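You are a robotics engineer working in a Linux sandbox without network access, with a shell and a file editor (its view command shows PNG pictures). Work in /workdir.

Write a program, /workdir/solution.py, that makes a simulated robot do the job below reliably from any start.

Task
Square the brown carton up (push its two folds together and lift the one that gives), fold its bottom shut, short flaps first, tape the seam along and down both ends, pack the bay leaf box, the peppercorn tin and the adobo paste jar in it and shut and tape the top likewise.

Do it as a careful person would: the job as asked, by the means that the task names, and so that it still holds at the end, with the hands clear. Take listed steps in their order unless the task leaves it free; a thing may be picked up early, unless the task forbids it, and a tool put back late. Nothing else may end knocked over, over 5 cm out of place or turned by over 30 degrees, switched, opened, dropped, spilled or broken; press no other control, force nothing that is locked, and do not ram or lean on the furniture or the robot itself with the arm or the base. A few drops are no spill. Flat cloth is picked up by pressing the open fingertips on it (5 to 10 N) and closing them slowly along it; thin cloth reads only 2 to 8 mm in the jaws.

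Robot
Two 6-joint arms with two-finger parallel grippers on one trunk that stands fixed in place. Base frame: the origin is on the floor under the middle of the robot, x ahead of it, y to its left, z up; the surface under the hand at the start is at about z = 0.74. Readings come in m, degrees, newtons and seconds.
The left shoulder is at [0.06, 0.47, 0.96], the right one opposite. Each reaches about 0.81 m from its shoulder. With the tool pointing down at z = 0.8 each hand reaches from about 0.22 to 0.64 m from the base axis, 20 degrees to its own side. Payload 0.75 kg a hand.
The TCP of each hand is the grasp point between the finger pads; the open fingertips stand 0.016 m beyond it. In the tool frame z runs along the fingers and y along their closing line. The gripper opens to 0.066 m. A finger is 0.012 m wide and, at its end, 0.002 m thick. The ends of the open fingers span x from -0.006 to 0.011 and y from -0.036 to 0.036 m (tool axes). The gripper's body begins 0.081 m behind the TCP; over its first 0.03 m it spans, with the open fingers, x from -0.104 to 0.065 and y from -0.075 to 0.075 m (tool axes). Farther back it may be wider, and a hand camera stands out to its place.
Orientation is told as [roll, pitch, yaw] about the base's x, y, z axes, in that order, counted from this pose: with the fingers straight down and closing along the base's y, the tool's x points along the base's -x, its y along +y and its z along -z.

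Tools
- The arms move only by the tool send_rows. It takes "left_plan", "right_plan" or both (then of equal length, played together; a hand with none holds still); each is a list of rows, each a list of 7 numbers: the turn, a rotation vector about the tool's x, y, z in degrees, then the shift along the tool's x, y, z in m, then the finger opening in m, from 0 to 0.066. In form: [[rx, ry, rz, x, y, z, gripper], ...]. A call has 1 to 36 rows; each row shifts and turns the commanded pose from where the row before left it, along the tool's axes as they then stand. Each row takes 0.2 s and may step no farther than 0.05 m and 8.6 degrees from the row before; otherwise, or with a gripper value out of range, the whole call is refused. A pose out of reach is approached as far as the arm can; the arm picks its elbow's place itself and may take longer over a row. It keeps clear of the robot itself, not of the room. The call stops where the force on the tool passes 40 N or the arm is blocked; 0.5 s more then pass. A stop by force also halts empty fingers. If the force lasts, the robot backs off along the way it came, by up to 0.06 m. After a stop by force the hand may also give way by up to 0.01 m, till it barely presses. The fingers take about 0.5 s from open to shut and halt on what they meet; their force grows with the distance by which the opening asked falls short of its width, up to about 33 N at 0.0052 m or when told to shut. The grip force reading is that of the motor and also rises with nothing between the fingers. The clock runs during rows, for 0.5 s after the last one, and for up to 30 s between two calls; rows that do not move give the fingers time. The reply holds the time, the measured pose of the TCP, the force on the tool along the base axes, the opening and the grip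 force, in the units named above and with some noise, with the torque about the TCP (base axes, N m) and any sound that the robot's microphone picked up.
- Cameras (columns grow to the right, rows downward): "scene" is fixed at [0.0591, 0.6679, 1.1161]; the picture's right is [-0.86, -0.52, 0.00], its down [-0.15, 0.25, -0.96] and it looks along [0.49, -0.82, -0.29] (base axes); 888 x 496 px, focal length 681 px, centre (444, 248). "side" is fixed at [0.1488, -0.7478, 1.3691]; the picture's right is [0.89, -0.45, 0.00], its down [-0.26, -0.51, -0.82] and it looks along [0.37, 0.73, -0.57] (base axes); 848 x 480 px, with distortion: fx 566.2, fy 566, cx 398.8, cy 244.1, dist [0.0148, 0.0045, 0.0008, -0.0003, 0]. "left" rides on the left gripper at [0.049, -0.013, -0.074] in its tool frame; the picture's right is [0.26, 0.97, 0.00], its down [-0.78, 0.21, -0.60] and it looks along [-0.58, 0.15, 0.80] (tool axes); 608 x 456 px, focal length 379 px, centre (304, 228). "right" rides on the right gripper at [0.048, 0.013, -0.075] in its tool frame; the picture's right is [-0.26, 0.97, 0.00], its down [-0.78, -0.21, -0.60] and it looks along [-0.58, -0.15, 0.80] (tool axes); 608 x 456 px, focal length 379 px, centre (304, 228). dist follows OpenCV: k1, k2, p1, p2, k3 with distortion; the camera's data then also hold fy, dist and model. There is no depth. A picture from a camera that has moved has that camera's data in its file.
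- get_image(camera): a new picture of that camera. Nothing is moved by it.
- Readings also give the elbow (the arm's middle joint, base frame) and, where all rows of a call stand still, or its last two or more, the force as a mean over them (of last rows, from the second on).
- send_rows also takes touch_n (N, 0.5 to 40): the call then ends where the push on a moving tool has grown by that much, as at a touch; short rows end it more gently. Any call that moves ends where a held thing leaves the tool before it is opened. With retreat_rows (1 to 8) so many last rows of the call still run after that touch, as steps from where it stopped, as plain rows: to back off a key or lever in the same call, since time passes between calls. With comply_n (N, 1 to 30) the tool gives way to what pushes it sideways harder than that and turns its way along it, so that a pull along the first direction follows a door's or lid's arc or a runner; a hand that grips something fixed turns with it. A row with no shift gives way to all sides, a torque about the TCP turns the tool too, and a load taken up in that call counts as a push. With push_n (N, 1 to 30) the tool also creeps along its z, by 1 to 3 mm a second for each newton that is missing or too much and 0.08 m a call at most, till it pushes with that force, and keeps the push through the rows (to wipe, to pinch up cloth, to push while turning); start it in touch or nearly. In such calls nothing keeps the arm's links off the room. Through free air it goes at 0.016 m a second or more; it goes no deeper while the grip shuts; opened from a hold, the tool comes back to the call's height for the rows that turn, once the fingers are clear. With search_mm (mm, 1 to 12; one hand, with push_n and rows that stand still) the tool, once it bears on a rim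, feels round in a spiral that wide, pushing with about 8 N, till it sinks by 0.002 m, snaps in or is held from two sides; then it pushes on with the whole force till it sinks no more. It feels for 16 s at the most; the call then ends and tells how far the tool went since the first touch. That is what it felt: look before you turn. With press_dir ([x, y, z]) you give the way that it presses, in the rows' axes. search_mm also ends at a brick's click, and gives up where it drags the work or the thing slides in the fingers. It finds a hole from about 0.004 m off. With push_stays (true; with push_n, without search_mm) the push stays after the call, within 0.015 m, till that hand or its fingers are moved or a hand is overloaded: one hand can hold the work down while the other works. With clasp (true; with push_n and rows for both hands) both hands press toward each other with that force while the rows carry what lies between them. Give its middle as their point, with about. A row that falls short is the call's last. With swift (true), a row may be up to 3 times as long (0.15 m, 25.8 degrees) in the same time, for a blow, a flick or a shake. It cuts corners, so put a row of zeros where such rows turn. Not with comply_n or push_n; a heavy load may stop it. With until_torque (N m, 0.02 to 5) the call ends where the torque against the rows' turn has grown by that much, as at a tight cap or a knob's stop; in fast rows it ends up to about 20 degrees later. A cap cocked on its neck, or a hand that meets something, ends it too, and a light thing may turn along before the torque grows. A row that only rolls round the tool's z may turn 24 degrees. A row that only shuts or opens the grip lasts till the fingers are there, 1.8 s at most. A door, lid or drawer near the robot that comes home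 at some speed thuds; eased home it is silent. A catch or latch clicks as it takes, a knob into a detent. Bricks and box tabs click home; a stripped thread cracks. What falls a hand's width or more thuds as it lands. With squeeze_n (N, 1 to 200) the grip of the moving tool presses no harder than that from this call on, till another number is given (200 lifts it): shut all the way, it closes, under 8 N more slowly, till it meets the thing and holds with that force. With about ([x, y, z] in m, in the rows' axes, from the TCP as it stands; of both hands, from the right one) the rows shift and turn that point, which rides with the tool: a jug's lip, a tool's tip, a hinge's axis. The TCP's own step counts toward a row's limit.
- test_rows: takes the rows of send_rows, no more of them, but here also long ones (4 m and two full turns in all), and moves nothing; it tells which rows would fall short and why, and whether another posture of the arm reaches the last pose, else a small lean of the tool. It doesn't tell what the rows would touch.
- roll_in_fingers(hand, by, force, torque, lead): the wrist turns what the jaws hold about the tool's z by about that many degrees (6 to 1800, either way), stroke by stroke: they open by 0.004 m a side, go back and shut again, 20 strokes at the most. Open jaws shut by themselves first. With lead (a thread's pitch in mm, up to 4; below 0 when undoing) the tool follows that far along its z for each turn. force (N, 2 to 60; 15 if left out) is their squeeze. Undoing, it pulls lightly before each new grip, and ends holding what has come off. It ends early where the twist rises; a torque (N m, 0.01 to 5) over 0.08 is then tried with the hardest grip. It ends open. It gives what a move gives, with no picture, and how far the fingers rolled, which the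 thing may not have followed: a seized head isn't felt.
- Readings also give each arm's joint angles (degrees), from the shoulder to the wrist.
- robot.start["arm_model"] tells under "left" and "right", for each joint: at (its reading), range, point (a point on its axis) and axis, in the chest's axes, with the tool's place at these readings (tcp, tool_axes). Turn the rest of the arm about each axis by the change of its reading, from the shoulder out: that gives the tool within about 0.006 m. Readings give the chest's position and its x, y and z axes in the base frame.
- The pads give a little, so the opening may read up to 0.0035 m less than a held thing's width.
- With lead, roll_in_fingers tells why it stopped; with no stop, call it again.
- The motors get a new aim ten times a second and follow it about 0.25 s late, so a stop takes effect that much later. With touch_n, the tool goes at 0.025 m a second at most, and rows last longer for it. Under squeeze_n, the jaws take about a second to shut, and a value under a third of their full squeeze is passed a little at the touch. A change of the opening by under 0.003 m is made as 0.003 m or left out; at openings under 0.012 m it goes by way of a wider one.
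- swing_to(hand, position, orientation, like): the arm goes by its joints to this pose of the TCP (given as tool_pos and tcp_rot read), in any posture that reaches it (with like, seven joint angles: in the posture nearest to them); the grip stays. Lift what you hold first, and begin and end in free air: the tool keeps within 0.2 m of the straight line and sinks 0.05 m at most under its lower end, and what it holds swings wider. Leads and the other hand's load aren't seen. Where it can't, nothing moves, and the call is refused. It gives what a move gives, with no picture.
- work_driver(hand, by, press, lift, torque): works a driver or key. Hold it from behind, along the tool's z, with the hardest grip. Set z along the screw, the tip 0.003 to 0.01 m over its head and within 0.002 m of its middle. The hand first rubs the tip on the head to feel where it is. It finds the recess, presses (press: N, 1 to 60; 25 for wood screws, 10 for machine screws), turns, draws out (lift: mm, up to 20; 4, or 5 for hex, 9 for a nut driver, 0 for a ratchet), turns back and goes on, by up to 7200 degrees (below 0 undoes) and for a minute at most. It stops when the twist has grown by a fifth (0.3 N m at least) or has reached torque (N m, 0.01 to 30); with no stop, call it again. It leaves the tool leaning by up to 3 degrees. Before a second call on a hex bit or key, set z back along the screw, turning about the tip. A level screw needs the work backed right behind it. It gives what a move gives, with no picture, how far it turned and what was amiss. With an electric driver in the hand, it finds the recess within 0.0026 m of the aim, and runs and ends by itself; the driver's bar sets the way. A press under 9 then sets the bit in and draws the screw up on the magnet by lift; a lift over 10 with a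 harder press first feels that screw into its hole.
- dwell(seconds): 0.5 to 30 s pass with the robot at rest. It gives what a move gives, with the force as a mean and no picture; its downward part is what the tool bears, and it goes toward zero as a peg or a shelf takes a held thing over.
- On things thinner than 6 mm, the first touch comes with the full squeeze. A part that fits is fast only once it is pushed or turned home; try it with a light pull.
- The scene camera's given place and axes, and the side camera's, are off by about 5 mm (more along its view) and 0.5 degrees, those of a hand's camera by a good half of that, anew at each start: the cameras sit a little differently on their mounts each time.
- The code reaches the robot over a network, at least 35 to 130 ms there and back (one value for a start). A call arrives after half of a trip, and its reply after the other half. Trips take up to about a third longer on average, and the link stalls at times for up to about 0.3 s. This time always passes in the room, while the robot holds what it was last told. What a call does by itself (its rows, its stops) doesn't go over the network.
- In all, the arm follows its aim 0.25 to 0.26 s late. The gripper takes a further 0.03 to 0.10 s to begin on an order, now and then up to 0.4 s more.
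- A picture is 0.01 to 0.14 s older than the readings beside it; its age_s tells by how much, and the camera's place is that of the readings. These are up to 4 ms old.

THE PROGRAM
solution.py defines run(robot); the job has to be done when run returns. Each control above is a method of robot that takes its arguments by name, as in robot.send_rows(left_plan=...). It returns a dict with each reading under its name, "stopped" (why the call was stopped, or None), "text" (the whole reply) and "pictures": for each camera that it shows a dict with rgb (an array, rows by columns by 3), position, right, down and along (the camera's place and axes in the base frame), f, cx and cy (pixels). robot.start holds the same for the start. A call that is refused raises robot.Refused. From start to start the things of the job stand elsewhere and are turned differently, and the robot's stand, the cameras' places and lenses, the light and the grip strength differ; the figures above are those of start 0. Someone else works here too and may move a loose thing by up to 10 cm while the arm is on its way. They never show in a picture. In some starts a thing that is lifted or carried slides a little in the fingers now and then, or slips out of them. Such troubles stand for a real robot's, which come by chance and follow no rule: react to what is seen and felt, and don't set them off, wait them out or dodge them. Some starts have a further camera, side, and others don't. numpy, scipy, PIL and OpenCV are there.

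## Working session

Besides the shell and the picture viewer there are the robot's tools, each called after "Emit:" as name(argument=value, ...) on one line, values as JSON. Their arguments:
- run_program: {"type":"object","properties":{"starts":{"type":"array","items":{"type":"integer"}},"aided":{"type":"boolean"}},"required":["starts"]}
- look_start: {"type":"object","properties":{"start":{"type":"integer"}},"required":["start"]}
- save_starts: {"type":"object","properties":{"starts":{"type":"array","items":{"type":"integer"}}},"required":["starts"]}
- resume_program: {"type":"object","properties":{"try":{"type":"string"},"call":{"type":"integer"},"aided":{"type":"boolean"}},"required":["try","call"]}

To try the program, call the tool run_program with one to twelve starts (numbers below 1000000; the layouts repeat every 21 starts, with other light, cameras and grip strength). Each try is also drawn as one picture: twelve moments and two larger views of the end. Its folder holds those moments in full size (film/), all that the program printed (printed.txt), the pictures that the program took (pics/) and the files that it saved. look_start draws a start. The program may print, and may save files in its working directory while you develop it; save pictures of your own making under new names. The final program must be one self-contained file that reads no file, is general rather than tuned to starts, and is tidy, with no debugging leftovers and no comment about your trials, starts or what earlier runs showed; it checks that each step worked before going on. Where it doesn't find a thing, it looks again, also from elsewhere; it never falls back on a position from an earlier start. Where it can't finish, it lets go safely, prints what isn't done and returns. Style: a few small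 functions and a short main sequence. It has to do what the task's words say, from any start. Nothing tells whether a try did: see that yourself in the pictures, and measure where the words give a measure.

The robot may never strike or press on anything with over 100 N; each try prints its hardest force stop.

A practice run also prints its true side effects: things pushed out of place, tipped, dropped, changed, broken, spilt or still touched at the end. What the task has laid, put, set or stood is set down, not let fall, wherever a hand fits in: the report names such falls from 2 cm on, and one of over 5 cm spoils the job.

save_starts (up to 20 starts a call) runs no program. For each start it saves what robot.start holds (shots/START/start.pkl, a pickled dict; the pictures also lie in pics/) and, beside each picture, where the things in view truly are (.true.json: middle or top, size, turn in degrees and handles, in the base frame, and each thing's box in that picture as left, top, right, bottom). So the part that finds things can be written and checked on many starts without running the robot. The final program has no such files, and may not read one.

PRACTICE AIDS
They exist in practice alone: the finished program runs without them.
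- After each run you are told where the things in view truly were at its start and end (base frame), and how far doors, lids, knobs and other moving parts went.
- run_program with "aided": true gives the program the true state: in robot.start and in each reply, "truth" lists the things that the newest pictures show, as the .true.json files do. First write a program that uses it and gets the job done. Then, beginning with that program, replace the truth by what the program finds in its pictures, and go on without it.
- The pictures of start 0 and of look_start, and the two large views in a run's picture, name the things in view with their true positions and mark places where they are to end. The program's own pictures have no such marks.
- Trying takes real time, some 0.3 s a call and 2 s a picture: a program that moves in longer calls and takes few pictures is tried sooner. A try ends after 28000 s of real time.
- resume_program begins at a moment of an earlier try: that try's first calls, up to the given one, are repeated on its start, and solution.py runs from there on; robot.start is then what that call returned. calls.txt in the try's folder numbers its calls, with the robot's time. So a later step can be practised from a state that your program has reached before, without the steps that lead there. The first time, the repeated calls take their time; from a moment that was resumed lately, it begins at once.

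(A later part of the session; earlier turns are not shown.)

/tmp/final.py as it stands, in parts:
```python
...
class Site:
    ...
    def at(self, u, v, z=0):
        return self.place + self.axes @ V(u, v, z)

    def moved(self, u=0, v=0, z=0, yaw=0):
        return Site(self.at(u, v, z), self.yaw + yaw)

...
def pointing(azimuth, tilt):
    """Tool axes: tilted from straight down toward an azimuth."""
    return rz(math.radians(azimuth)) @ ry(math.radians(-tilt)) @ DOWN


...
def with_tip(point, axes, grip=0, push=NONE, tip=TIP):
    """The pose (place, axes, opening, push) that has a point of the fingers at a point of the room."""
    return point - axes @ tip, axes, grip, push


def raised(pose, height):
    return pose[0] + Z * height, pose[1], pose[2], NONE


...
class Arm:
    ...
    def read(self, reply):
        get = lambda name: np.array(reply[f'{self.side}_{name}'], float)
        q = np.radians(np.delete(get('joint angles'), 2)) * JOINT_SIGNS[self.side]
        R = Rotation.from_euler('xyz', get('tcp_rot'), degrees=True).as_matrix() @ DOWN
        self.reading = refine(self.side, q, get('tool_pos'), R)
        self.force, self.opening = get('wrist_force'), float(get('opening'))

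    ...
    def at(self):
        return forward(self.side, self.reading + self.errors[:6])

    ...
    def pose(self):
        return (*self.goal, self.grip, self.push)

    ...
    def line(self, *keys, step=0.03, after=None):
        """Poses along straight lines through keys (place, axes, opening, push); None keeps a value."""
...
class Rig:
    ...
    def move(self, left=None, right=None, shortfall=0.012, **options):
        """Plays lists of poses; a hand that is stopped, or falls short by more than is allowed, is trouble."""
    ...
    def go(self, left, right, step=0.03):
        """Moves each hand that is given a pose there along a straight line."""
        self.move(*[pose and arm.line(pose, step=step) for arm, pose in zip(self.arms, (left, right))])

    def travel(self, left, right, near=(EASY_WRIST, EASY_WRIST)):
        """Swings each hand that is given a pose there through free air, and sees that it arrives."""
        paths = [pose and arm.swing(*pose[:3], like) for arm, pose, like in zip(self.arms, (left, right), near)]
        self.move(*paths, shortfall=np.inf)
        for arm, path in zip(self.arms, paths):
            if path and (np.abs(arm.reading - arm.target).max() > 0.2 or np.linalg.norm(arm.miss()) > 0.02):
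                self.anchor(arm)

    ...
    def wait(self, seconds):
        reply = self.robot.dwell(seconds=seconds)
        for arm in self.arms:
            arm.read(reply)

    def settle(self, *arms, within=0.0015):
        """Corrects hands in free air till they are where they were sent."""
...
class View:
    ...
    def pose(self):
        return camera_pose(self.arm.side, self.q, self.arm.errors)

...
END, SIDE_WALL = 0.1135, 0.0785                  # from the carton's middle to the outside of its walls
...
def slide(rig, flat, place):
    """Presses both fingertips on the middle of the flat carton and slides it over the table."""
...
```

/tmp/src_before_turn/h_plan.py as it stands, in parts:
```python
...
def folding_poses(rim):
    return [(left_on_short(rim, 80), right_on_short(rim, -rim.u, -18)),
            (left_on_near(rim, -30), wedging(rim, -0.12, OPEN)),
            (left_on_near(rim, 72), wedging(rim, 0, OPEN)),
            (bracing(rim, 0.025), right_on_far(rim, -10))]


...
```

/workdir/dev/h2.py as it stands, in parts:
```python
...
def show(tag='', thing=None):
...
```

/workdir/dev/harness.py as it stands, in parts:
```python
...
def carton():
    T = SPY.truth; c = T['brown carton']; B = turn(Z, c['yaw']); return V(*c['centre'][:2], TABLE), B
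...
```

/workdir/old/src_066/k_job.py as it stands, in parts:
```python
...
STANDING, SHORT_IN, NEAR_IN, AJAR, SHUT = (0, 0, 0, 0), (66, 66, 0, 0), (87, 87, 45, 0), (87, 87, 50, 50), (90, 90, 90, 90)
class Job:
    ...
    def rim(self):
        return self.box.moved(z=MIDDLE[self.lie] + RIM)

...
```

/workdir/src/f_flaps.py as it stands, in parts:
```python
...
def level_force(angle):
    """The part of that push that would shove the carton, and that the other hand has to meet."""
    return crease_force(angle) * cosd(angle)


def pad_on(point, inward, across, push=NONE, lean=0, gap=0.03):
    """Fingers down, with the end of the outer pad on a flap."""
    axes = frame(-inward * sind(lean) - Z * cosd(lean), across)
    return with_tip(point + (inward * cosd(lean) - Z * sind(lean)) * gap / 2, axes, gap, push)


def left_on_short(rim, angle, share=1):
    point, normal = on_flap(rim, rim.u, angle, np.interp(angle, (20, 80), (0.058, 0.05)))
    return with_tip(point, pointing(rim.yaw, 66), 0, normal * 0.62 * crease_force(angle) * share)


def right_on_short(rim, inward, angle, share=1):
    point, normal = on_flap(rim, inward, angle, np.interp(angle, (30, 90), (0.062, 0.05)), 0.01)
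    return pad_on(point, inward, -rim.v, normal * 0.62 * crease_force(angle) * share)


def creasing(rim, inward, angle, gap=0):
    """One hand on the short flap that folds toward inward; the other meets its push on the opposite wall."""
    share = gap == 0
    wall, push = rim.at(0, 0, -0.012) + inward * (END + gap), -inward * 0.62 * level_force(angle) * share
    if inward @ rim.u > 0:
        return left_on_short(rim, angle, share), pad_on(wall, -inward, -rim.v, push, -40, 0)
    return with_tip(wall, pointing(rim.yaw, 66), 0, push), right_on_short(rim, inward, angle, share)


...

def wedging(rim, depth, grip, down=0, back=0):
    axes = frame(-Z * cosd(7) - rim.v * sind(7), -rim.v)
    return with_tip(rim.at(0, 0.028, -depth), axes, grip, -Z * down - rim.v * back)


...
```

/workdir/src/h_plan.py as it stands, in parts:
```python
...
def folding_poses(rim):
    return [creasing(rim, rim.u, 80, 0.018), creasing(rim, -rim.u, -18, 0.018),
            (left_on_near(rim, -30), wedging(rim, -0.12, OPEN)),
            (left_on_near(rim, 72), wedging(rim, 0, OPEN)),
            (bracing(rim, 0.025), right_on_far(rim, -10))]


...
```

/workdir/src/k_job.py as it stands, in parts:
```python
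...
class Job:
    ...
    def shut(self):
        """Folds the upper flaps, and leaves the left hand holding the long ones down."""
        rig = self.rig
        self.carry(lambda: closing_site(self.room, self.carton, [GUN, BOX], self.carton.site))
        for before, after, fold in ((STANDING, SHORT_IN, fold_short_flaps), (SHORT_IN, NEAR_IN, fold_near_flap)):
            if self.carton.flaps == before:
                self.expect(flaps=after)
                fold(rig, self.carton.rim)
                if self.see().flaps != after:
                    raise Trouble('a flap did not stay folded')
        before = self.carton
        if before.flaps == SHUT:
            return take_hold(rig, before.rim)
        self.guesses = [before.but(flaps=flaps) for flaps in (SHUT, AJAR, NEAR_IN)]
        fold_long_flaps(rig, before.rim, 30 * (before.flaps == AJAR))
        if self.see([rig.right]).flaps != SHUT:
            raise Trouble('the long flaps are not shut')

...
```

```bash
cd /workdir && cat tools/ed.py && python3 - <<'EOF'
import re
p='src/f_flaps.py'
s=open(p).read()
a=s.index('def creasing(')
b=s.index('def wedging(')
new='''def left_aside(rim):
    return raised(left_on_short(rim.moved(u=-0.1), 0), 0.05)


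def bend_past_level(rig, rim, inward, first=24):
    """Holds a creased short flap well below level, so that it springs back less."""
    right = rig.right
    down = [right_on_short(rim, inward, angle, np.interp(angle, (40, 80), (0, 1.2))) for angle in range(first, 116, 4)]
    back = [right_on_short(rim, inward, angle, 0) for angle in range(105, 40, -8)]
    if first < 80:
        rig.move(right=right.line(raised(down[0], 0.04), down[0], step=0.02))
    rig.move(right=down)
    rig.wait(6)
    show('deep')
    rig.move(right=right.line(raised(back[-1], 0.06), after=back))
    show('back')


def fold_short_together(rig, rim):
    """Creases both short flaps at once, which keeps a carton square that is still open below."""
    both = lambda angle: (left_on_short(rim, angle), right_on_short(rim, -rim.u, angle))
    rig.travel(*[raised(pose, 0.06) for pose in both(-18)])
    rig.go(*both(-18))
    rig.settle(*rig.arms)
    show('ready')
    for angles in (range(-12, 31, 3), range(33, 81, 3)):
        rig.move(*zip(*[both(angle) for angle in angles]))
        show('short')
    rig.move(left=rig.left.line(left_aside(rim), after=[left_on_short(rim, angle, 0) for angle in range(72, 0, -8)]))
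    show('left off')
    bend_past_level(rig, rim, -rim.u, 81)
    bend_past_level(rig, rim, rim.u)


def creasing(rim, inward, angle, gap=0):
    """One hand on the short flap that folds toward inward; the other meets its push on the opposite wall."""
    share = gap == 0
    wall, push = rim.at(0, 0, -0.012) + inward * (END + gap), -inward * 0.62 * level_force(angle) * share
    if inward @ rim.u > 0:
        return left_on_short(rim, angle, share), pad_on(wall, -inward, -rim.v, push, -40, 0)
    return with_tip(wall, pointing(rim.yaw, 66), 0, push), right_on_short(rim, inward, angle, share)


def fold_short_in_turn(rig, rim):
    """Creases one short flap after the other, with the carton braced so that it does not slide."""
    clear = lambda poses: [raised(pose, rim.place[2] + 0.125 - pose[0][2]) for pose in poses]
    for inward in (rim.u, -rim.u):
        before, after = creasing(rim, inward, -18, 0.018), creasing(rim, inward, 48, 0.018)
        rig.travel(*clear(before))
        rig.go(*before)
        rig.settle(*rig.arms)
        show('ready')
        rig.go(*creasing(rim, inward, -3), 0.005)
        for angles in (range(0, 31, 3), range(33, 81, 3)):
            rig.move(*zip(*[creasing(rim, inward, angle) for angle in angles]))
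            show('short')
        rig.go(*after, 0.01)
        rig.go(*clear(after))
        show('creased')
    rig.go(left_aside(rim), None)
    for inward in (-rim.u, rim.u):
        bend_past_level(rig, rim, inward)


'''
s=s[:a]+new+s[b:]
open(p,'w').write(s)
p='src/k_job.py'
s=open(p).read()
s=s.replace('''        for before, after, fold in ((STANDING, SHORT_IN, fold_short_flaps), (SHORT_IN, NEAR_IN, fold_near_flap)):
''','''        fold_short = fold_short_together if self.carton.open_below else fold_short_in_turn
        for before, after, fold in ((STANDING, SHORT_IN, fold_short), (SHORT_IN, NEAR_IN, fold_near_flap)):
''')
open(p,'w').write(s)
p='src/h_plan.py'
s=open(p).read()
s=s.replace('''    return [creasing(rim, rim.u, 80, 0.018), creasing(rim, -rim.u, -18, 0.018),
''','''    return [(left_on_short(rim, 80), right_on_short(rim, -rim.u, -18)),
            creasing(rim, rim.u, 80, 0.018), creasing(rim, -rim.u, -18, 0.018),
''')
open(p,'w').write(s)
EOF
grep -rn "fold_short_flaps" src dev/h2.py tools dry dryp 2>/dev/null; ./mk.sh; cat dry; (time ./dry) 2>&1 | tail -30 | cut -c1-200
```

```text
def sub(f,a,b,n=1):
    f='/workdir/'+f; s=open(f).read(); assert a in s,(f,a); open(f,'w').write(s.replace(a,b) if n==0 else s.replace(a,b,n))
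def between(f,a,b,new):
    f='/workdir/'+f; s=open(f).read(); i=s.index(a); j=s.index(b,i) if b else len(s); open(f,'w').write(s[:i]+new+s[j:])
#!/bin/sh
cd /workdir; python3 tools/dry2.py "range(0,21,2)" $1 > /tmp/d0.txt 2>&1 & python3 tools/dry2.py "range(1,21,2)" $1 > /tmp/d1.txt 2>&1; wait; cat /tmp/d0.txt /tmp/d1.txt | cut -c1-3000
# 0 t 1110 calls 519 pack1:close_on:94 l tray -8 bay leaf box 3 peppercorn tin 6; pack1:close_on:95 l tray -0 bay leaf box -23; pack1:turn_in_place:124 l tray -1 bay leaf box -25; pack1:release:116 l 
# 2 t 1089 calls 509 pack1:close_on:94 l tray 0; pack1:close_on:95 l tray 0 bay leaf box -25; pack1:lift_up:105 l tray 3 bay leaf box -23
# 4 t 1158 calls 521 pack1:close_on:94 l tray -4 bay leaf box 3 peppercorn tin 5; pack1:close_on:95 l tray -0 bay leaf box -24
# 6 t 1064 calls 501 
# 8 t 1074 calls 502 pack1:close_on:94 r tray 5 adobo paste jar -3; pack1:close_on:95 r tray 5 peppercorn tin -21 adobo paste jar 3; pack1:lift_up:105 r peppercorn tin -21 adobo paste jar 3; pack2:clo
# 10 t 1113 calls 510 pack1:close_on:94 l tray -0; pack1:close_on:95 l tray -0 bay leaf box -25
# 12 t 1100 calls 515 pack3:close_on:94 r tray 5; pack3:close_on:95 r tray 5 adobo paste jar -23
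# 14 t 1078 calls 502 square:square:115 l peppercorn tin 5; square:square:124 l peppercorn tin 6; pack1:close_on:94 r tray -0 peppercorn tin 5; pack1:close_on:95 r tray -0 bay leaf box -24; pack1:lift
# 16 t 1088 calls 504 t_tape1:fold_long_flaps:162 l platform 7; t_tape1:fold_long_flaps:171 l platform 7; t_spin:steer:220 r span 0.190
# 18 t 1135 calls 521 
# 20 t 1056 calls 483 pack1:close_on:94 l tray -4 bay leaf box 6; pack2:close_on:95 l tray 5 peppercorn tin -25; pack2:lift_up:105 l peppercorn tin -23
# 1 t 1126 calls 505 pack1:close_on:94 l tray -4 bay leaf box 6; pack1:close_on:95 l tray 0 bay leaf box -25; pack1:lift_up:105 l tray 3 bay leaf box -23; ferry SWING pack1 left 1; pack1:close_on:95 r
# 3 t 1137 calls 513 pack1:close_on:94 l tray 5; pack1:close_on:95 l tray 5 peppercorn tin -23; pack1:lift_up:105 l peppercorn tin -22; pack1:close_on:95 r peppercorn tin -25; pack1:lift_up:105 r pepp
# 5 t 1136 calls 520 pack1:close_on:94 l tray 0; pack2:close_on:95 l tray 5 peppercorn tin -23; pack2:lift_up:105 l peppercorn tin -22
# 7 t 1150 calls 518 square:swivel:34 r platform 9; square:swivel:36 r platform 9; square:swivel:37 r platform 10; pack1:close_on:94 l tray -0; pack1:close_on:95 l tray -0 bay leaf box -25
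# 9 t 1135 calls 521 b_spin:steer:210 l j5 11; b_tape2:take_hold:161 l span 0.587; pack1:close_on:95 l tray 0 bay leaf box -23; pack1:lift_up:105 l tray 3 bay leaf box -22; pack3:close_on:95 l tray 5 
# 11 t 1122 calls 503 
# 13 t 1124 calls 521 pack3:close_on:95 l tray 5 adobo paste jar -25; pack3:lift_up:105 l adobo paste jar -23
# 15 t 1124 calls 503 
# 17 t 1068 calls 496 square:square:115 l bay leaf box -8; square:square:124 l tray 5 bay leaf box -0; stand:tumble:181 l bay leaf box 5; pack1:close_on:94 r tray -0; pack1:close_on:95 r tray -0 bay l
# 19 t 1123 calls 491 pack1:close_on:94 l tray 1 bay leaf box 5; pack1:close_on:95 l tray 1 bay leaf box -25; pack1:lift_up:105 l tray 4 bay leaf box -22

real	3m32.716s
user	6m49.285s
sys	0m1.017s
```

Emit:
run_program(starts=[518,522,523,524,525,527,528,532,533,538,551,540], aided=true)

```text
start 518: the program ran to its end; ended at 1418 s after 777 calls; force stops 0; side effects: none; picture: runs/096_start518/film.png
truly, at the start (base frame, m): brown carton middle [0.414, -0.201, 0.742], turned -69.0 degrees; bay leaf box middle [0.304, 0.048, 0.762], turned 105.0 degrees; brown carton inside top [0.372, -0.217, 0.818], turned -69.0 degrees; peppercorn tin middle [0.382, 0.063, 0.764], turned 101.0 degrees; adobo paste jar middle [0.461, 0.078, 0.764], turned 101.0 degrees; brown carton back bottom flap middle [0.385, -0.373, 0.751], turned to 0.0 degrees (shut 90.0, open 0.0); brown carton back wall middle [0.468, -0.341, 0.751], turned to 178.0 degrees (shut 90.0, open 0.0); pink tray middle [0.382, 0.063, 0.747], turned 101.0 degrees; brown carton back top flap middle [0.551, -0.309, 0.751], turned to 0.0 degrees (shut 90.0, open 0.0); brown carton front bottom flap middle [0.331, -0.233, 0.742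], turned to 0.0 degrees (shut 90.0, open 0.0); brown carton left bottom flap middle [0.322, -0.199, 0.748], turned to 0.0 degrees (shut 90.0, open 0.0); brown carton left wall middle [0.401, -0.168, 0.748], turned to 2.0 degrees (shut 90.0, open 0.0); red tape gun middle [0.408, -0.549, 0.769], turned 16.0 degrees; brown carton front top flap middle [0.497, -0.169, 0.742], turned to 0.0 degrees (shut 90.0, open 0.0); brown carton left top flap middle [0.48, -0.138, 0.748], turned to 0.0 degrees (shut 90.0, open 0.0); leaflet middle [0.723, -0.139, 0.873], turned -83.0 degrees
truly, at the end (base frame, m): brown carton middle [0.483, -0.189, 0.792], turned -98.0 degrees; bay leaf box middle [0.372, -0.224, 0.765], turned 172.0 degrees; brown carton inside top [0.407, -0.178, 0.748], turned -98.0 degrees; peppercorn tin middle [0.365, -0.142, 0.767], turned -142.0 degrees; adobo paste jar middle [0.445, -0.141, 0.768], turned 94.0 degrees; red tape gun middle [0.409, -0.553, 0.769], turned 16.0 degrees; brown carton left top flap middle [0.418, -0.105, 0.839], turned to 90.0 degrees (shut 90.0, open 0.0); brown carton back top flap middle [0.369, -0.173, 0.843], turned to 90.3 degrees (shut 90.0, open 0.0); brown carton right top flap middle [0.396, -0.251, 0.839], turned to 90.0 degrees (shut 90.0, open 0.0); brown carton front top flap middle [0.445, -0.183, 0.843], turned to 90.3 degrees (shut 90.0, open 0.0); brown carton left wall middle [0.423, -0.068, 0.792], turned to 89.6 degrees (shut 90.0, open 0.0); brown carton right wall middle [0.391, -0.289, 0.792], turned to 89.6 degrees (shut 90.0, open 0.0); brown carton back wall middle [0.331, -0.168, 0.792], turned to 90.4 degrees (shut 90.0, open 0.0); pink tray middle [0.382, 0.063, 0.747], turned 101.0 degrees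; brown carton left bottom flap middle [0.418, -0.105, 0.745], turned to 89.7 degrees (shut 90.0, open 0.0); brown carton back bottom flap middle [0.369, -0.173, 0.742], turned to 90.0 degrees (shut 90.0, open 0.0)
truly, parts that move: brown carton back bottom flap turns from 90 (shut) to 0 (open) degrees: 0 at the start, 0 to 90.3 on the way, 90 at the end; brown carton back wall turns from 90 (shut) to 0 (open) degrees: 178 at the start, 45 to 178 on the way, 90.4 at the end; brown carton back top flap turns from 90 (shut) to 0 (open) degrees: 0 at the start, -0.8 to 90.3 on the way, 90.3 at the end; brown carton front bottom flap turns from 90 (shut) to 0 (open) degrees: 0 at the start, 0 to 90.3 on the way, 90 at the end; brown carton left bottom flap turns from 90 (shut) to 0 (open) degrees: 0 at the start, 0 to 118.6 on the way, 89.7 at the end; brown carton left wall turns from 90 (shut) to 0 (open) degrees: 2 at the start, 2 to 135 on the way, 89.6 at the end; brown carton front top flap turns from 90 (shut) to 0 (open) degrees: 0 at the start, -2.9 to 90.3 on the way, 90.3 at the end; brown carton left top flap turns from 90 (shut) to 0 (open) degrees: 0 at the start, 0 to 113.8 on the way, 90 at the end
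The carton is packed, and taped below and above.

start 522: the program ran to its end; ended at 1490 s after 806 calls; force stops 0; side effects: none; picture: runs/096_start522/film.png
truly, at the start (base frame, m): brown carton middle [0.445, -0.097, 0.742], turned -80.0 degrees; bay leaf box middle [0.356, 0.173, 0.762], turned 80.0 degrees; brown carton inside top [0.401, -0.105, 0.818], turned -80.0 degrees; peppercorn tin middle [0.433, 0.153, 0.764], turned 76.0 degrees; adobo paste jar middle [0.511, 0.134, 0.764], turned 76.0 degrees; brown carton back bottom flap middle [0.384, -0.26, 0.751], turned to 0.0 degrees (shut 90.0, open 0.0); brown carton front bottom flap middle [0.357, -0.113, 0.742], turned to 0.0 degrees (shut 90.0, open 0.0); brown carton left bottom flap middle [0.355, -0.078, 0.748], turned to 0.0 degrees (shut 90.0, open 0.0); brown carton back wall middle [0.472, -0.245, 0.751], turned to 178.0 degrees (shut 90.0, open 0.0); brown carton left wall middle [0.438, -0.063, 0.748], turned to 2.0 degrees (shut 90.0, open 0.0); brown carton back top flap middle [0.559, -0.229, 0.751], turned to 0.0 degrees (shut 90.0, open 0.0); brown carton front top flap middle [0.532, -0.081, 0.742], turned to 0.0 degrees (shut 90.0, open 0.0); brown carton left top flap middle [0.522, -0.047, 0.748], turned to 0.0 degrees (shut 90.0, open 0.0); pink tray middle [0.433, 0.153, 0.747], turned 76.0 degrees; brown carton right top flap middle [0.561, -0.264, 0.744], turned to -0.0 degrees (shut 90.0, open 0.0); leaflet middle [0.726, -0.106, 0.873], turned -91.0 degrees
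truly, at the end (base frame, m): brown carton middle [0.484, -0.192, 0.792], turned -100.0 degrees; bay leaf box middle [0.372, -0.222, 0.765], turned -7.0 degrees; brown carton inside top [0.409, -0.179, 0.748], turned -100.0 degrees; peppercorn tin middle [0.368, -0.131, 0.768], turned -127.0 degrees; adobo paste jar middle [0.462, -0.144, 0.768], turned 37.0 degrees; red tape gun middle [0.472, -0.513, 0.769], turned -11.0 degrees; brown carton left top flap middle [0.421, -0.107, 0.839], turned to 90.0 degrees (shut 90.0, open 0.0); brown carton right top flap middle [0.395, -0.252, 0.839], turned to 90.0 degrees (shut 90.0, open 0.0); brown carton back top flap middle [0.37, -0.173, 0.843], turned to 90.3 degrees (shut 90.0, open 0.0); brown carton right wall middle [0.389, -0.289, 0.792], turned to 89.5 degrees (shut 90.0, open 0.0); brown carton front top flap middle [0.446, -0.185, 0.843], turned to 90.3 degrees (shut 90.0, open 0.0); brown carton left wall middle [0.428, -0.069, 0.792], turned to 89.5 degrees (shut 90.0, open 0.0); brown carton back wall middle [0.333, -0.166, 0.792], turned to 90.5 degrees (shut 90.0, open 0.0); brown carton left bottom flap middle [0.421, -0.107, 0.745], turned to 89.7 degrees (shut 90.0, open 0.0); brown carton back bottom flap middle [0.37, -0.173, 0.742], turned to 90.0 degrees (shut 90.0, open 0.0); brown carton front bottom flap middle [0.446, -0.185, 0.742], turned to 90.0 degrees (shut 90.0, open 0.0)
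truly, parts that move: brown carton back bottom flap turns from 90 (shut) to 0 (open) degrees: 0 at the start, -0.1 to 90.3 on the way, 90 at the end; brown carton front bottom flap turns from 90 (shut) to 0 (open) degrees: 0 at the start, 0 to 90.3 on the way, 90 at the end; brown carton left bottom flap turns from 90 (shut) to 0 (open) degrees: 0 at the start, 0 to 119.9 on the way, 89.7 at the end; brown carton back wall turns from 90 (shut) to 0 (open) degrees: 178 at the start, 45 to 178 on the way, 90.5 at the end; brown carton left wall turns from 90 (shut) to 0 (open) degrees: 2 at the start, 2 to 135 on the way, 89.5 at the end; brown carton back top flap turns from 90 (shut) to 0 (open) degrees: 0 at the start, -0.2 to 90.3 on the way, 90.3 at the end; brown carton front top flap turns from 90 (shut) to 0 (open) degrees: 0 at the start, -2.5 to 90.3 on the way, 90.3 at the end; brown carton left top flap turns from 90 (shut) to 0 (open) degrees: 0 at the start, 0 to 112.2 on the way, 90 at the end
The carton is packed, and taped below and above.

start 523: the program ran to its end; ended at 1511 s after 840 calls; force stops 0; side effects: none; picture: runs/096_start523/film.png
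truly, at the start (base frame, m): brown carton middle [0.44, -0.232, 0.742], turned -81.0 degrees; bay leaf box middle [0.67, 0.122, 0.762], turned -72.0 degrees; brown carton inside top [0.396, -0.239, 0.818], turned -81.0 degrees; peppercorn tin middle [0.593, 0.102, 0.764], turned -76.0 degrees; adobo paste jar middle [0.515, 0.083, 0.764], turned -76.0 degrees; brown carton left bottom flap middle [0.35, -0.211, 0.748], turned to 0.0 degrees (shut 90.0, open 0.0); brown carton front bottom flap middle [0.352, -0.246, 0.742], turned to 0.0 degrees (shut 90.0, open 0.0); brown carton left wall middle [0.434, -0.197, 0.748], turned to 2.0 degrees (shut 90.0, open 0.0); brown carton left top flap middle [0.518, -0.183, 0.748], turned to 0.0 degrees (shut 90.0, open 0.0); brown carton front top flap middle [0.527, -0.217, 0.742], turned to 0.0 degrees (shut 90.0, open 0.0); brown carton back bottom flap middle [0.377, -0.394, 0.751], turned to 0.0 degrees (shut 90.0, open 0.0); brown carton back wall middle [0.464, -0.38, 0.751], turned to 178.0 degrees (shut 90.0, open 0.0); brown carton back top flap middle [0.552, -0.365, 0.751], turned to 0.0 degrees (shut 90.0, open 0.0); brown carton right top flap middle [0.554, -0.4, 0.744], turned to -0.0 degrees (shut 90.0, open 0.0)
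truly, at the end (base frame, m): brown carton middle [0.485, -0.188, 0.792], turned -101.0 degrees; bay leaf box middle [0.372, -0.219, 0.765], turned -10.0 degrees; brown carton inside top [0.409, -0.174, 0.748], turned -101.0 degrees; peppercorn tin middle [0.369, -0.123, 0.768], turned 31.0 degrees; adobo paste jar middle [0.46, -0.138, 0.768], turned -115.0 degrees; red tape gun middle [0.51, -0.631, 0.769], turned 7.0 degrees; brown carton left top flap middle [0.423, -0.102, 0.839], turned to 90.0 degrees (shut 90.0, open 0.0); brown carton back top flap middle [0.371, -0.167, 0.843], turned to 90.3 degrees (shut 90.0, open 0.0); brown carton front top flap middle [0.447, -0.181, 0.843], turned to 90.3 degrees (shut 90.0, open 0.0); brown carton left wall middle [0.43, -0.064, 0.792], turned to 89.6 degrees (shut 90.0, open 0.0); brown carton back wall middle [0.334, -0.16, 0.792], turned to 90.4 degrees (shut 90.0, open 0.0); brown carton right top flap middle [0.395, -0.246, 0.839], turned to 90.0 degrees (shut 90.0, open 0.0); brown carton left bottom flap middle [0.423, -0.102, 0.745], turned to 89.7 degrees (shut 90.0, open 0.0); brown carton back bottom flap middle [0.371, -0.167, 0.742], turned to 90.0 degrees (shut 90.0, open 0.0); brown carton right wall middle [0.388, -0.284, 0.792], turned to 89.6 degrees (shut 90.0, open 0.0); brown carton front bottom flap middle [0.447, -0.181, 0.742], turned to 90.0 degrees (shut 90.0, open 0.0)
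truly, parts that move: brown carton left bottom flap turns from 90 (shut) to 0 (open) degrees: 0 at the start, 0 to 115 on the way, 89.7 at the end; brown carton front bottom flap turns from 90 (shut) to 0 (open) degrees: 0 at the start, 0 to 90.4 on the way, 90 at the end; brown carton left wall turns from 90 (shut) to 0 (open) degrees: 2 at the start, 2 to 135 on the way, 89.6 at the end; brown carton left top flap turns from 90 (shut) to 0 (open) degrees: 0 at the start, 0 to 107.9 on the way, 90 at the end; brown carton front top flap turns from 90 (shut) to 0 (open) degrees: 0 at the start, -3.4 to 90.3 on the way, 90.3 at the end; brown carton back bottom flap turns from 90 (shut) to 0 (open) degrees: 0 at the start, 0 to 90.3 on the way, 90 at the end; brown carton back wall turns from 90 (shut) to 0 (open) degrees: 178 at the start, 45 to 178 on the way, 90.4 at the end; brown carton back top flap turns from 90 (shut) to 0 (open) degrees: 0 at the start, -0.5 to 90.3 on the way, 90.3 at the end
The carton is packed, and taped below and above.

start 524: the program ran to its end; ended at 1455 s after 824 calls; force stops 0; side effects: none; picture: runs/096_start524/film.png
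truly, at the start (base frame, m): brown carton middle [0.453, -0.116, 0.742], turned -71.0 degrees; bay leaf box middle [0.645, 0.181, 0.762], turned -82.0 degrees; brown carton inside top [0.411, -0.131, 0.818], turned -71.0 degrees; peppercorn tin middle [0.566, 0.176, 0.764], turned -86.0 degrees; adobo paste jar middle [0.486, 0.17, 0.764], turned -86.0 degrees; brown carton left bottom flap middle [0.361, -0.111, 0.748], turned to 0.0 degrees (shut 90.0, open 0.0); brown carton front bottom flap middle [0.369, -0.145, 0.742], turned to 0.0 degrees (shut 90.0, open 0.0); brown carton left wall middle [0.442, -0.083, 0.748], turned to 2.0 degrees (shut 90.0, open 0.0); brown carton back bottom flap middle [0.417, -0.287, 0.751], turned to 0.0 degrees (shut 90.0, open 0.0); pink tray middle [0.566, 0.176, 0.747], turned -86.0 degrees; brown carton back wall middle [0.501, -0.258, 0.751], turned to 178.0 degrees (shut 90.0, open 0.0); brown carton right bottom flap middle [0.432, -0.319, 0.744], turned to -0.0 degrees (shut 90.0, open 0.0); brown carton left top flap middle [0.522, -0.056, 0.748], turned to 0.0 degrees (shut 90.0, open 0.0); brown carton front top flap middle [0.537, -0.088, 0.742], turned to 0.0 degrees (shut 90.0, open 0.0); brown carton right wall middle [0.513, -0.292, 0.744], turned to 2.0 degrees (shut 90.0, open 0.0); brown carton back top flap middle [0.585, -0.23, 0.751], turned to 0.0 degrees (shut 90.0, open 0.0)
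truly, at the end (base frame, m): brown carton middle [0.473, -0.189, 0.792], turned -100.0 degrees; bay leaf box middle [0.36, -0.216, 0.765], turned -9.0 degrees; brown carton inside top [0.397, -0.175, 0.748], turned -100.0 degrees; peppercorn tin middle [0.357, -0.124, 0.768], turned 44.0 degrees; adobo paste jar middle [0.444, -0.14, 0.768], turned -128.0 degrees; brown carton left top flap middle [0.41, -0.103, 0.839], turned to 90.0 degrees (shut 90.0, open 0.0); red tape gun middle [0.564, -0.594, 0.769], turned -19.0 degrees; brown carton back top flap middle [0.359, -0.169, 0.843], turned to 90.3 degrees (shut 90.0, open 0.0); brown carton front top flap middle [0.435, -0.182, 0.843], turned to 90.3 degrees (shut 90.0, open 0.0); brown carton left wall middle [0.417, -0.065, 0.792], turned to 89.8 degrees (shut 90.0, open 0.0); brown carton back wall middle [0.322, -0.162, 0.792], turned to 90.2 degrees (shut 90.0, open 0.0); brown carton right top flap middle [0.384, -0.248, 0.839], turned to 90.0 degrees (shut 90.0, open 0.0); brown carton left bottom flap middle [0.41, -0.103, 0.745], turned to 89.7 degrees (shut 90.0, open 0.0); brown carton right wall middle [0.378, -0.286, 0.792], turned to 89.8 degrees (shut 90.0, open 0.0); brown carton back bottom flap middle [0.359, -0.169, 0.742], turned to 90.0 degrees (shut 90.0, open 0.0); brown carton front bottom flap middle [0.435, -0.182, 0.742], turned to 90.0 degrees (shut 90.0, open 0.0)
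truly, parts that move: brown carton left bottom flap turns from 90 (shut) to 0 (open) degrees: 0 at the start, 0 to 120.2 on the way, 89.7 at the end; brown carton front bottom flap turns from 90 (shut) to 0 (open) degrees: 0 at the start, -0.4 to 90.3 on the way, 90 at the end; brown carton left wall turns from 90 (shut) to 0 (open) degrees: 2 at the start, 2 to 135 on the way, 89.8 at the end; brown carton back bottom flap turns from 90 (shut) to 0 (open) degrees: 0 at the start, -0.6 to 90.3 on the way, 90 at the end; brown carton back wall turns from 90 (shut) to 0 (open) degrees: 178 at the start, 45 to 178 on the way, 90.2 at the end; brown carton right bottom flap turns from 90 (shut) to 0 (open) degrees: -0 at the start, -0 to 113.6 on the way, 89.7 at the end; brown carton left top flap turns from 90 (shut) to 0 (open) degrees: 0 at the start, 0 to 112 on the way, 90 at the end; brown carton front top flap turns from 90 (shut) to 0 (open) degrees: 0 at the start, -2 to 90.3 on the way, 90.3 at the end
The carton is packed, and taped below and above.

start 525: the program ran to its end; ended at 1465 s after 813 calls; force stops 0; side effects: none; picture: runs/096_start525/film.png
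truly, at the start (base frame, m): brown carton middle [0.483, -0.139, 0.742], turned -95.0 degrees; bay leaf box middle [0.592, 0.153, 0.762], turned -111.0 degrees; brown carton inside top [0.438, -0.135, 0.818], turned -95.0 degrees; peppercorn tin middle [0.519, 0.186, 0.764], turned -115.0 degrees; adobo paste jar middle [0.446, 0.219, 0.764], turned -115.0 degrees; brown carton front bottom flap middle [0.394, -0.132, 0.742], turned to 0.0 degrees (shut 90.0, open 0.0); brown carton left bottom flap middle [0.401, -0.097, 0.748], turned to 0.0 degrees (shut 90.0, open 0.0); brown carton back bottom flap middle [0.381, -0.281, 0.751], turned to 0.0 degrees (shut 90.0, open 0.0); brown carton left wall middle [0.486, -0.104, 0.748], turned to 2.0 degrees (shut 90.0, open 0.0); brown carton back wall middle [0.47, -0.288, 0.751], turned to 178.0 degrees (shut 90.0, open 0.0); brown carton left top flap middle [0.571, -0.111, 0.748], turned to 0.0 degrees (shut 90.0, open 0.0); brown carton front top flap middle [0.571, -0.147, 0.742], turned to 0.0 degrees (shut 90.0, open 0.0); brown carton back top flap middle [0.558, -0.296, 0.751], turned to 0.0 degrees (shut 90.0, open 0.0); pink tray middle [0.519, 0.186, 0.747], turned -115.0 degrees; red tape gun middle [0.518, -0.537, 0.769], turned 25.0 degrees
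truly, at the end (base frame, m): brown carton middle [0.484, -0.191, 0.792], turned -99.0 degrees; bay leaf box middle [0.372, -0.221, 0.765], turned 170.0 degrees; brown carton inside top [0.409, -0.179, 0.748], turned -99.0 degrees; peppercorn tin middle [0.371, -0.128, 0.768], turned 21.0 degrees; adobo paste jar middle [0.456, -0.144, 0.768], turned -159.0 degrees; red tape gun middle [0.514, -0.54, 0.769], turned 24.0 degrees; brown carton left top flap middle [0.42, -0.107, 0.839], turned to 90.0 degrees (shut 90.0, open 0.0); brown carton back top flap middle [0.37, -0.174, 0.843], turned to 90.3 degrees (shut 90.0, open 0.0); brown carton front top flap middle [0.447, -0.185, 0.843], turned to 90.3 degrees (shut 90.0, open 0.0); brown carton right top flap middle [0.396, -0.252, 0.839], turned to 90.0 degrees (shut 90.0, open 0.0); brown carton left wall middle [0.426, -0.069, 0.792], turned to 89.4 degrees (shut 90.0, open 0.0); brown carton right wall middle [0.39, -0.29, 0.792], turned to 89.4 degrees (shut 90.0, open 0.0); brown carton back wall middle [0.332, -0.168, 0.792], turned to 90.6 degrees (shut 90.0, open 0.0); brown carton left bottom flap middle [0.42, -0.107, 0.745], turned to 89.7 degrees (shut 90.0, open 0.0); brown carton back bottom flap middle [0.37, -0.174, 0.742], turned to 90.0 degrees (shut 90.0, open 0.0); brown carton front bottom flap middle [0.447, -0.185, 0.742], turned to 90.0 degrees (shut 90.0, open 0.0)
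truly, parts that move: brown carton front bottom flap turns from 90 (shut) to 0 (open) degrees: 0 at the start, -0.4 to 90.5 on the way, 90 at the end; brown carton left bottom flap turns from 90 (shut) to 0 (open) degrees: 0 at the start, 0 to 119 on the way, 89.7 at the end; brown carton back bottom flap turns from 90 (shut) to 0 (open) degrees: 0 at the start, -0.4 to 90.3 on the way, 90 at the end; brown carton left wall turns from 90 (shut) to 0 (open) degrees: 2 at the start, 2 to 135 on the way, 89.4 at the end; brown carton back wall turns from 90 (shut) to 0 (open) degrees: 178 at the start, 45 to 178 on the way, 90.6 at the end; brown carton left top flap turns from 90 (shut) to 0 (open) degrees: 0 at the start, 0 to 113.5 on the way, 90 at the end; brown carton front top flap turns from 90 (shut) to 0 (open) degrees: 0 at the start, -2.4 to 90.3 on the way, 90.3 at the end; brown carton back top flap turns from 90 (shut) to 0 (open) degrees: 0 at the start, -0.1 to 90.3 on the way, 90.3 at the end
The carton is packed, and taped below and above.

start 527: the program ran to its end; ended at 1414 s after 807 calls; force stops 0; side effects: none; picture: runs/096_start527/film.png
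truly, at the start (base frame, m): brown carton middle [0.492, -0.137, 0.742], turned -90.0 degrees; bay leaf box middle [0.56, 0.325, 0.762], turned -39.0 degrees; brown carton inside top [0.447, -0.137, 0.818], turned -90.0 degrees; peppercorn tin middle [0.505, 0.267, 0.764], turned -43.0 degrees; adobo paste jar middle [0.45, 0.209, 0.764], turned -43.0 degrees; brown carton left bottom flap middle [0.407, -0.102, 0.748], turned to 0.0 degrees (shut 90.0, open 0.0); brown carton front bottom flap middle [0.403, -0.137, 0.742], turned to 0.0 degrees (shut 90.0, open 0.0); brown carton left wall middle [0.492, -0.102, 0.748], turned to 2.0 degrees (shut 90.0, open 0.0); brown carton back bottom flap middle [0.403, -0.287, 0.751], turned to 0.0 degrees (shut 90.0, open 0.0); brown carton back wall middle [0.492, -0.287, 0.751], turned to 178.0 degrees (shut 90.0, open 0.0); brown carton left top flap middle [0.577, -0.102, 0.748], turned to 0.0 degrees (shut 90.0, open 0.0); pink tray middle [0.505, 0.267, 0.747], turned -43.0 degrees; brown carton front top flap middle [0.581, -0.137, 0.742], turned to 0.0 degrees (shut 90.0, open 0.0); brown carton back top flap middle [0.58, -0.287, 0.751], turned to 0.0 degrees (shut 90.0, open 0.0)
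truly, at the end (base frame, m): brown carton middle [0.482, -0.19, 0.792], turned -99.0 degrees; bay leaf box middle [0.37, -0.219, 0.765], turned 172.0 degrees; brown carton inside top [0.406, -0.177, 0.748], turned -99.0 degrees; peppercorn tin middle [0.365, -0.129, 0.768], turned 97.0 degrees; adobo paste jar middle [0.456, -0.145, 0.768], turned -85.0 degrees; red tape gun middle [0.512, -0.493, 0.769], turned 0.0 degrees; brown carton right top flap middle [0.394, -0.251, 0.839], turned to 90.0 degrees (shut 90.0, open 0.0); brown carton left top flap middle [0.418, -0.105, 0.839], turned to 90.0 degrees (shut 90.0, open 0.0); brown carton back top flap middle [0.368, -0.172, 0.843], turned to 90.3 degrees (shut 90.0, open 0.0); brown carton right wall middle [0.388, -0.288, 0.792], turned to 89.5 degrees (shut 90.0, open 0.0); brown carton front top flap middle [0.444, -0.184, 0.843], turned to 90.3 degrees (shut 90.0, open 0.0); brown carton left wall middle [0.424, -0.067, 0.792], turned to 89.5 degrees (shut 90.0, open 0.0); brown carton back wall middle [0.33, -0.166, 0.792], turned to 90.5 degrees (shut 90.0, open 0.0); brown carton left bottom flap middle [0.418, -0.105, 0.745], turned to 89.7 degrees (shut 90.0, open 0.0); brown carton back bottom flap middle [0.368, -0.172, 0.742], turned to 90.0 degrees (shut 90.0, open 0.0); brown carton front bottom flap middle [0.444, -0.184, 0.742], turned to 90.0 degrees (shut 90.0, open 0.0)
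truly, parts that move: brown carton left bottom flap turns from 90 (shut) to 0 (open) degrees: 0 at the start, 0 to 119.9 on the way, 89.7 at the end; brown carton front bottom flap turns from 90 (shut) to 0 (open) degrees: 0 at the start, 0 to 90.3 on the way, 90 at the end; brown carton left wall turns from 90 (shut) to 0 (open) degrees: 2 at the start, 2 to 135 on the way, 89.5 at the end; brown carton back bottom flap turns from 90 (shut) to 0 (open) degrees: 0 at the start, 0 to 90.3 on the way, 90 at the end; brown carton back wall turns from 90 (shut) to 0 (open) degrees: 178 at the start, 45 to 178 on the way, 90.5 at the end; brown carton left top flap turns from 90 (shut) to 0 (open) degrees: 0 at the start, 0 to 116.4 on the way, 90 at the end; brown carton front top flap turns from 90 (shut) to 0 (open) degrees: 0 at the start, -3 to 90.3 on the way, 90.3 at the end; brown carton back top flap turns from 90 (shut) to 0 (open) degrees: 0 at the start, -0.9 to 90.3 on the way, 90.3 at the end
The carton is packed, and taped below and above.

start 528: the program ran to its end; ended at 1402 s after 738 calls; force stops 0; side effects: none; picture: runs/096_start528/film.png
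truly, at the start (base frame, m): brown carton middle [0.424, -0.28, 0.742], turned -86.0 degrees; bay leaf box middle [0.567, 0.053, 0.762], turned -121.0 degrees; brown carton inside top [0.38, -0.282, 0.818], turned -86.0 degrees; peppercorn tin middle [0.501, 0.098, 0.764], turned -125.0 degrees; adobo paste jar middle [0.435, 0.144, 0.764], turned -125.0 degrees; brown carton left wall middle [0.422, -0.245, 0.748], turned to 2.0 degrees (shut 90.0, open 0.0); brown carton front top flap middle [0.513, -0.274, 0.742], turned to 0.0 degrees (shut 90.0, open 0.0); brown carton left top flap middle [0.507, -0.239, 0.748], turned to 0.0 degrees (shut 90.0, open 0.0); brown carton back wall middle [0.433, -0.429, 0.751], turned to 178.0 degrees (shut 90.0, open 0.0); brown carton back top flap middle [0.522, -0.424, 0.751], turned to 0.0 degrees (shut 90.0, open 0.0); brown carton left bottom flap middle [0.337, -0.25, 0.748], turned to 0.0 degrees (shut 90.0, open 0.0); brown carton front bottom flap middle [0.336, -0.285, 0.742], turned to 0.0 degrees (shut 90.0, open 0.0); brown carton back bottom flap middle [0.345, -0.435, 0.751], turned to 0.0 degrees (shut 90.0, open 0.0); brown carton right wall middle [0.436, -0.465, 0.744], turned to 2.0 degrees (shut 90.0, open 0.0); pink tray middle [0.501, 0.098, 0.747], turned -125.0 degrees; brown carton right top flap middle [0.52, -0.459, 0.744], turned to -0.0 degrees (shut 90.0, open 0.0)
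truly, at the end (base frame, m): brown carton middle [0.478, -0.191, 0.792], turned -100.0 degrees; bay leaf box middle [0.366, -0.221, 0.765], turned -11.0 degrees; brown carton inside top [0.403, -0.178, 0.748], turned -100.0 degrees; peppercorn tin middle [0.363, -0.128, 0.768], turned 38.0 degrees; adobo paste jar middle [0.448, -0.146, 0.768], turned -142.0 degrees; red tape gun middle [0.418, -0.649, 0.769], turned -11.0 degrees; brown carton left top flap middle [0.416, -0.105, 0.839], turned to 90.0 degrees (shut 90.0, open 0.0); brown carton back top flap middle [0.365, -0.171, 0.843], turned to 90.3 degrees (shut 90.0, open 0.0); brown carton front top flap middle [0.441, -0.184, 0.843], turned to 90.3 degrees (shut 90.0, open 0.0); brown carton left wall middle [0.422, -0.068, 0.792], turned to 89.7 degrees (shut 90.0, open 0.0); brown carton back wall middle [0.327, -0.164, 0.792], turned to 90.3 degrees (shut 90.0, open 0.0); brown carton right top flap middle [0.389, -0.25, 0.839], turned to 90.0 degrees (shut 90.0, open 0.0); brown carton left bottom flap middle [0.416, -0.105, 0.745], turned to 89.7 degrees (shut 90.0, open 0.0); brown carton back bottom flap middle [0.365, -0.171, 0.742], turned to 90.0 degrees (shut 90.0, open 0.0); brown carton right wall middle [0.383, -0.288, 0.792], turned to 89.7 degrees (shut 90.0, open 0.0); brown carton front bottom flap middle [0.441, -0.184, 0.742], turned to 90.0 degrees (shut 90.0, open 0.0)
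truly, parts that move: brown carton left wall turns from 90 (shut) to 0 (open) degrees: 2 at the start, 2 to 135 on the way, 89.7 at the end; brown carton front top flap turns from 90 (shut) to 0 (open) degrees: 0 at the start, -2.7 to 90.3 on the way, 90.3 at the end; brown carton left top flap turns from 90 (shut) to 0 (open) degrees: 0 at the start, 0 to 115.1 on the way, 90 at the end; brown carton back wall turns from 90 (shut) to 0 (open) degrees: 178 at the start, 45 to 178 on the way, 90.3 at the end; brown carton back top flap turns from 90 (shut) to 0 (open) degrees: 0 at the start, -0.8 to 90.3 on the way, 90.3 at the end; brown carton left bottom flap turns from 90 (shut) to 0 (open) degrees: 0 at the start, 0 to 122.7 on the way, 89.7 at the end; brown carton front bottom flap turns from 90 (shut) to 0 (open) degrees: 0 at the start, 0 to 90.7 on the way, 90 at the end; brown carton back bottom flap turns from 90 (shut) to 0 (open) degrees: 0 at the start, -0.1 to 90.3 on the way, 90 at the end
The carton is packed, and taped below and above.

start 532: the program ran to its end; ended at 1353 s after 766 calls; force stops 0; side effects: none; picture: runs/096_start532/film.png
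truly, at the start (base frame, m): brown carton middle [0.499, -0.201, 0.742], turned -119.0 degrees; bay leaf box middle [0.582, 0.125, 0.762], turned -79.0 degrees; brown carton inside top [0.46, -0.179, 0.818], turned -119.0 degrees; peppercorn tin middle [0.502, 0.115, 0.764], turned -83.0 degrees; adobo paste jar middle [0.423, 0.104, 0.764], turned -83.0 degrees; brown carton back bottom flap middle [0.348, -0.288, 0.751], turned to 0.0 degrees (shut 90.0, open 0.0); brown carton right bottom flap middle [0.334, -0.32, 0.744], turned to -0.0 degrees (shut 90.0, open 0.0); brown carton back wall middle [0.425, -0.331, 0.751], turned to 178.0 degrees (shut 90.0, open 0.0); brown carton front bottom flap middle [0.422, -0.157, 0.742], turned to 0.0 degrees (shut 90.0, open 0.0); brown carton left bottom flap middle [0.442, -0.128, 0.748], turned to 0.0 degrees (shut 90.0, open 0.0); brown carton left wall middle [0.516, -0.17, 0.748], turned to 2.0 degrees (shut 90.0, open 0.0); brown carton back top flap middle [0.503, -0.375, 0.751], turned to 0.0 degrees (shut 90.0, open 0.0); pink tray middle [0.502, 0.115, 0.747], turned -83.0 degrees; brown carton front top flap middle [0.576, -0.244, 0.742], turned to 0.0 degrees (shut 90.0, open 0.0); brown carton left top flap middle [0.59, -0.212, 0.748], turned to 0.0 degrees (shut 90.0, open 0.0); leaflet middle [0.756, -0.271, 0.873], turned -97.0 degrees
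truly, at the end (base frame, m): brown carton middle [0.488, -0.189, 0.792], turned -100.0 degrees; bay leaf box middle [0.376, -0.221, 0.765], turned -9.0 degrees; brown carton inside top [0.412, -0.177, 0.748], turned -100.0 degrees; peppercorn tin middle [0.371, -0.128, 0.768], turned 63.0 degrees; adobo paste jar middle [0.463, -0.14, 0.768], turned -93.0 degrees; red tape gun middle [0.444, -0.615, 0.769], turned 25.0 degrees; brown carton left top flap middle [0.424, -0.104, 0.839], turned to 90.0 degrees (shut 90.0, open 0.0); brown carton back top flap middle [0.374, -0.171, 0.843], turned to 90.3 degrees (shut 90.0, open 0.0); brown carton front top flap middle [0.45, -0.183, 0.843], turned to 90.3 degrees (shut 90.0, open 0.0); brown carton left wall middle [0.43, -0.067, 0.792], turned to 89.7 degrees (shut 90.0, open 0.0); brown carton back wall middle [0.336, -0.165, 0.792], turned to 90.3 degrees (shut 90.0, open 0.0); brown carton right top flap middle [0.4, -0.25, 0.839], turned to 90.0 degrees (shut 90.0, open 0.0); brown carton right wall middle [0.393, -0.287, 0.792], turned to 89.7 degrees (shut 90.0, open 0.0); brown carton left bottom flap middle [0.424, -0.104, 0.745], turned to 89.7 degrees (shut 90.0, open 0.0); brown carton back bottom flap middle [0.374, -0.171, 0.742], turned to 90.0 degrees (shut 90.0, open 0.0); brown carton front bottom flap middle [0.45, -0.183, 0.742], turned to 90.0 degrees (shut 90.0, open 0.0)
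truly, parts that move: brown carton back bottom flap turns from 90 (shut) to 0 (open) degrees: 0 at the start, 0 to 90.3 on the way, 90 at the end; brown carton right bottom flap turns from 90 (shut) to 0 (open) degrees: -0 at the start, -0 to 113.7 on the way, 89.7 at the end; brown carton back wall turns from 90 (shut) to 0 (open) degrees: 178 at the start, 45 to 178 on the way, 90.3 at the end; brown carton front bottom flap turns from 90 (shut) to 0 (open) degrees: 0 at the start, 0 to 90.6 on the way, 90 at the end; brown carton left bottom flap turns from 90 (shut) to 0 (open) degrees: 0 at the start, 0 to 117.3 on the way, 89.7 at the end; brown carton left wall turns from 90 (shut) to 0 (open) degrees: 2 at the start, 2 to 135 on the way, 89.7 at the end; brown carton back top flap turns from 90 (shut) to 0 (open) degrees: 0 at the start, -0.7 to 90.3 on the way, 90.3 at the end; brown carton front top flap turns from 90 (shut) to 0 (open) degrees: 0 at the start, -2.4 to 90.3 on the way, 90.3 at the end
The carton is packed, and taped below and above.

start 533: the program ran to its end; ended at 1408 s after 803 calls; force stops 0; side effects: none; picture: runs/096_start533/film.png
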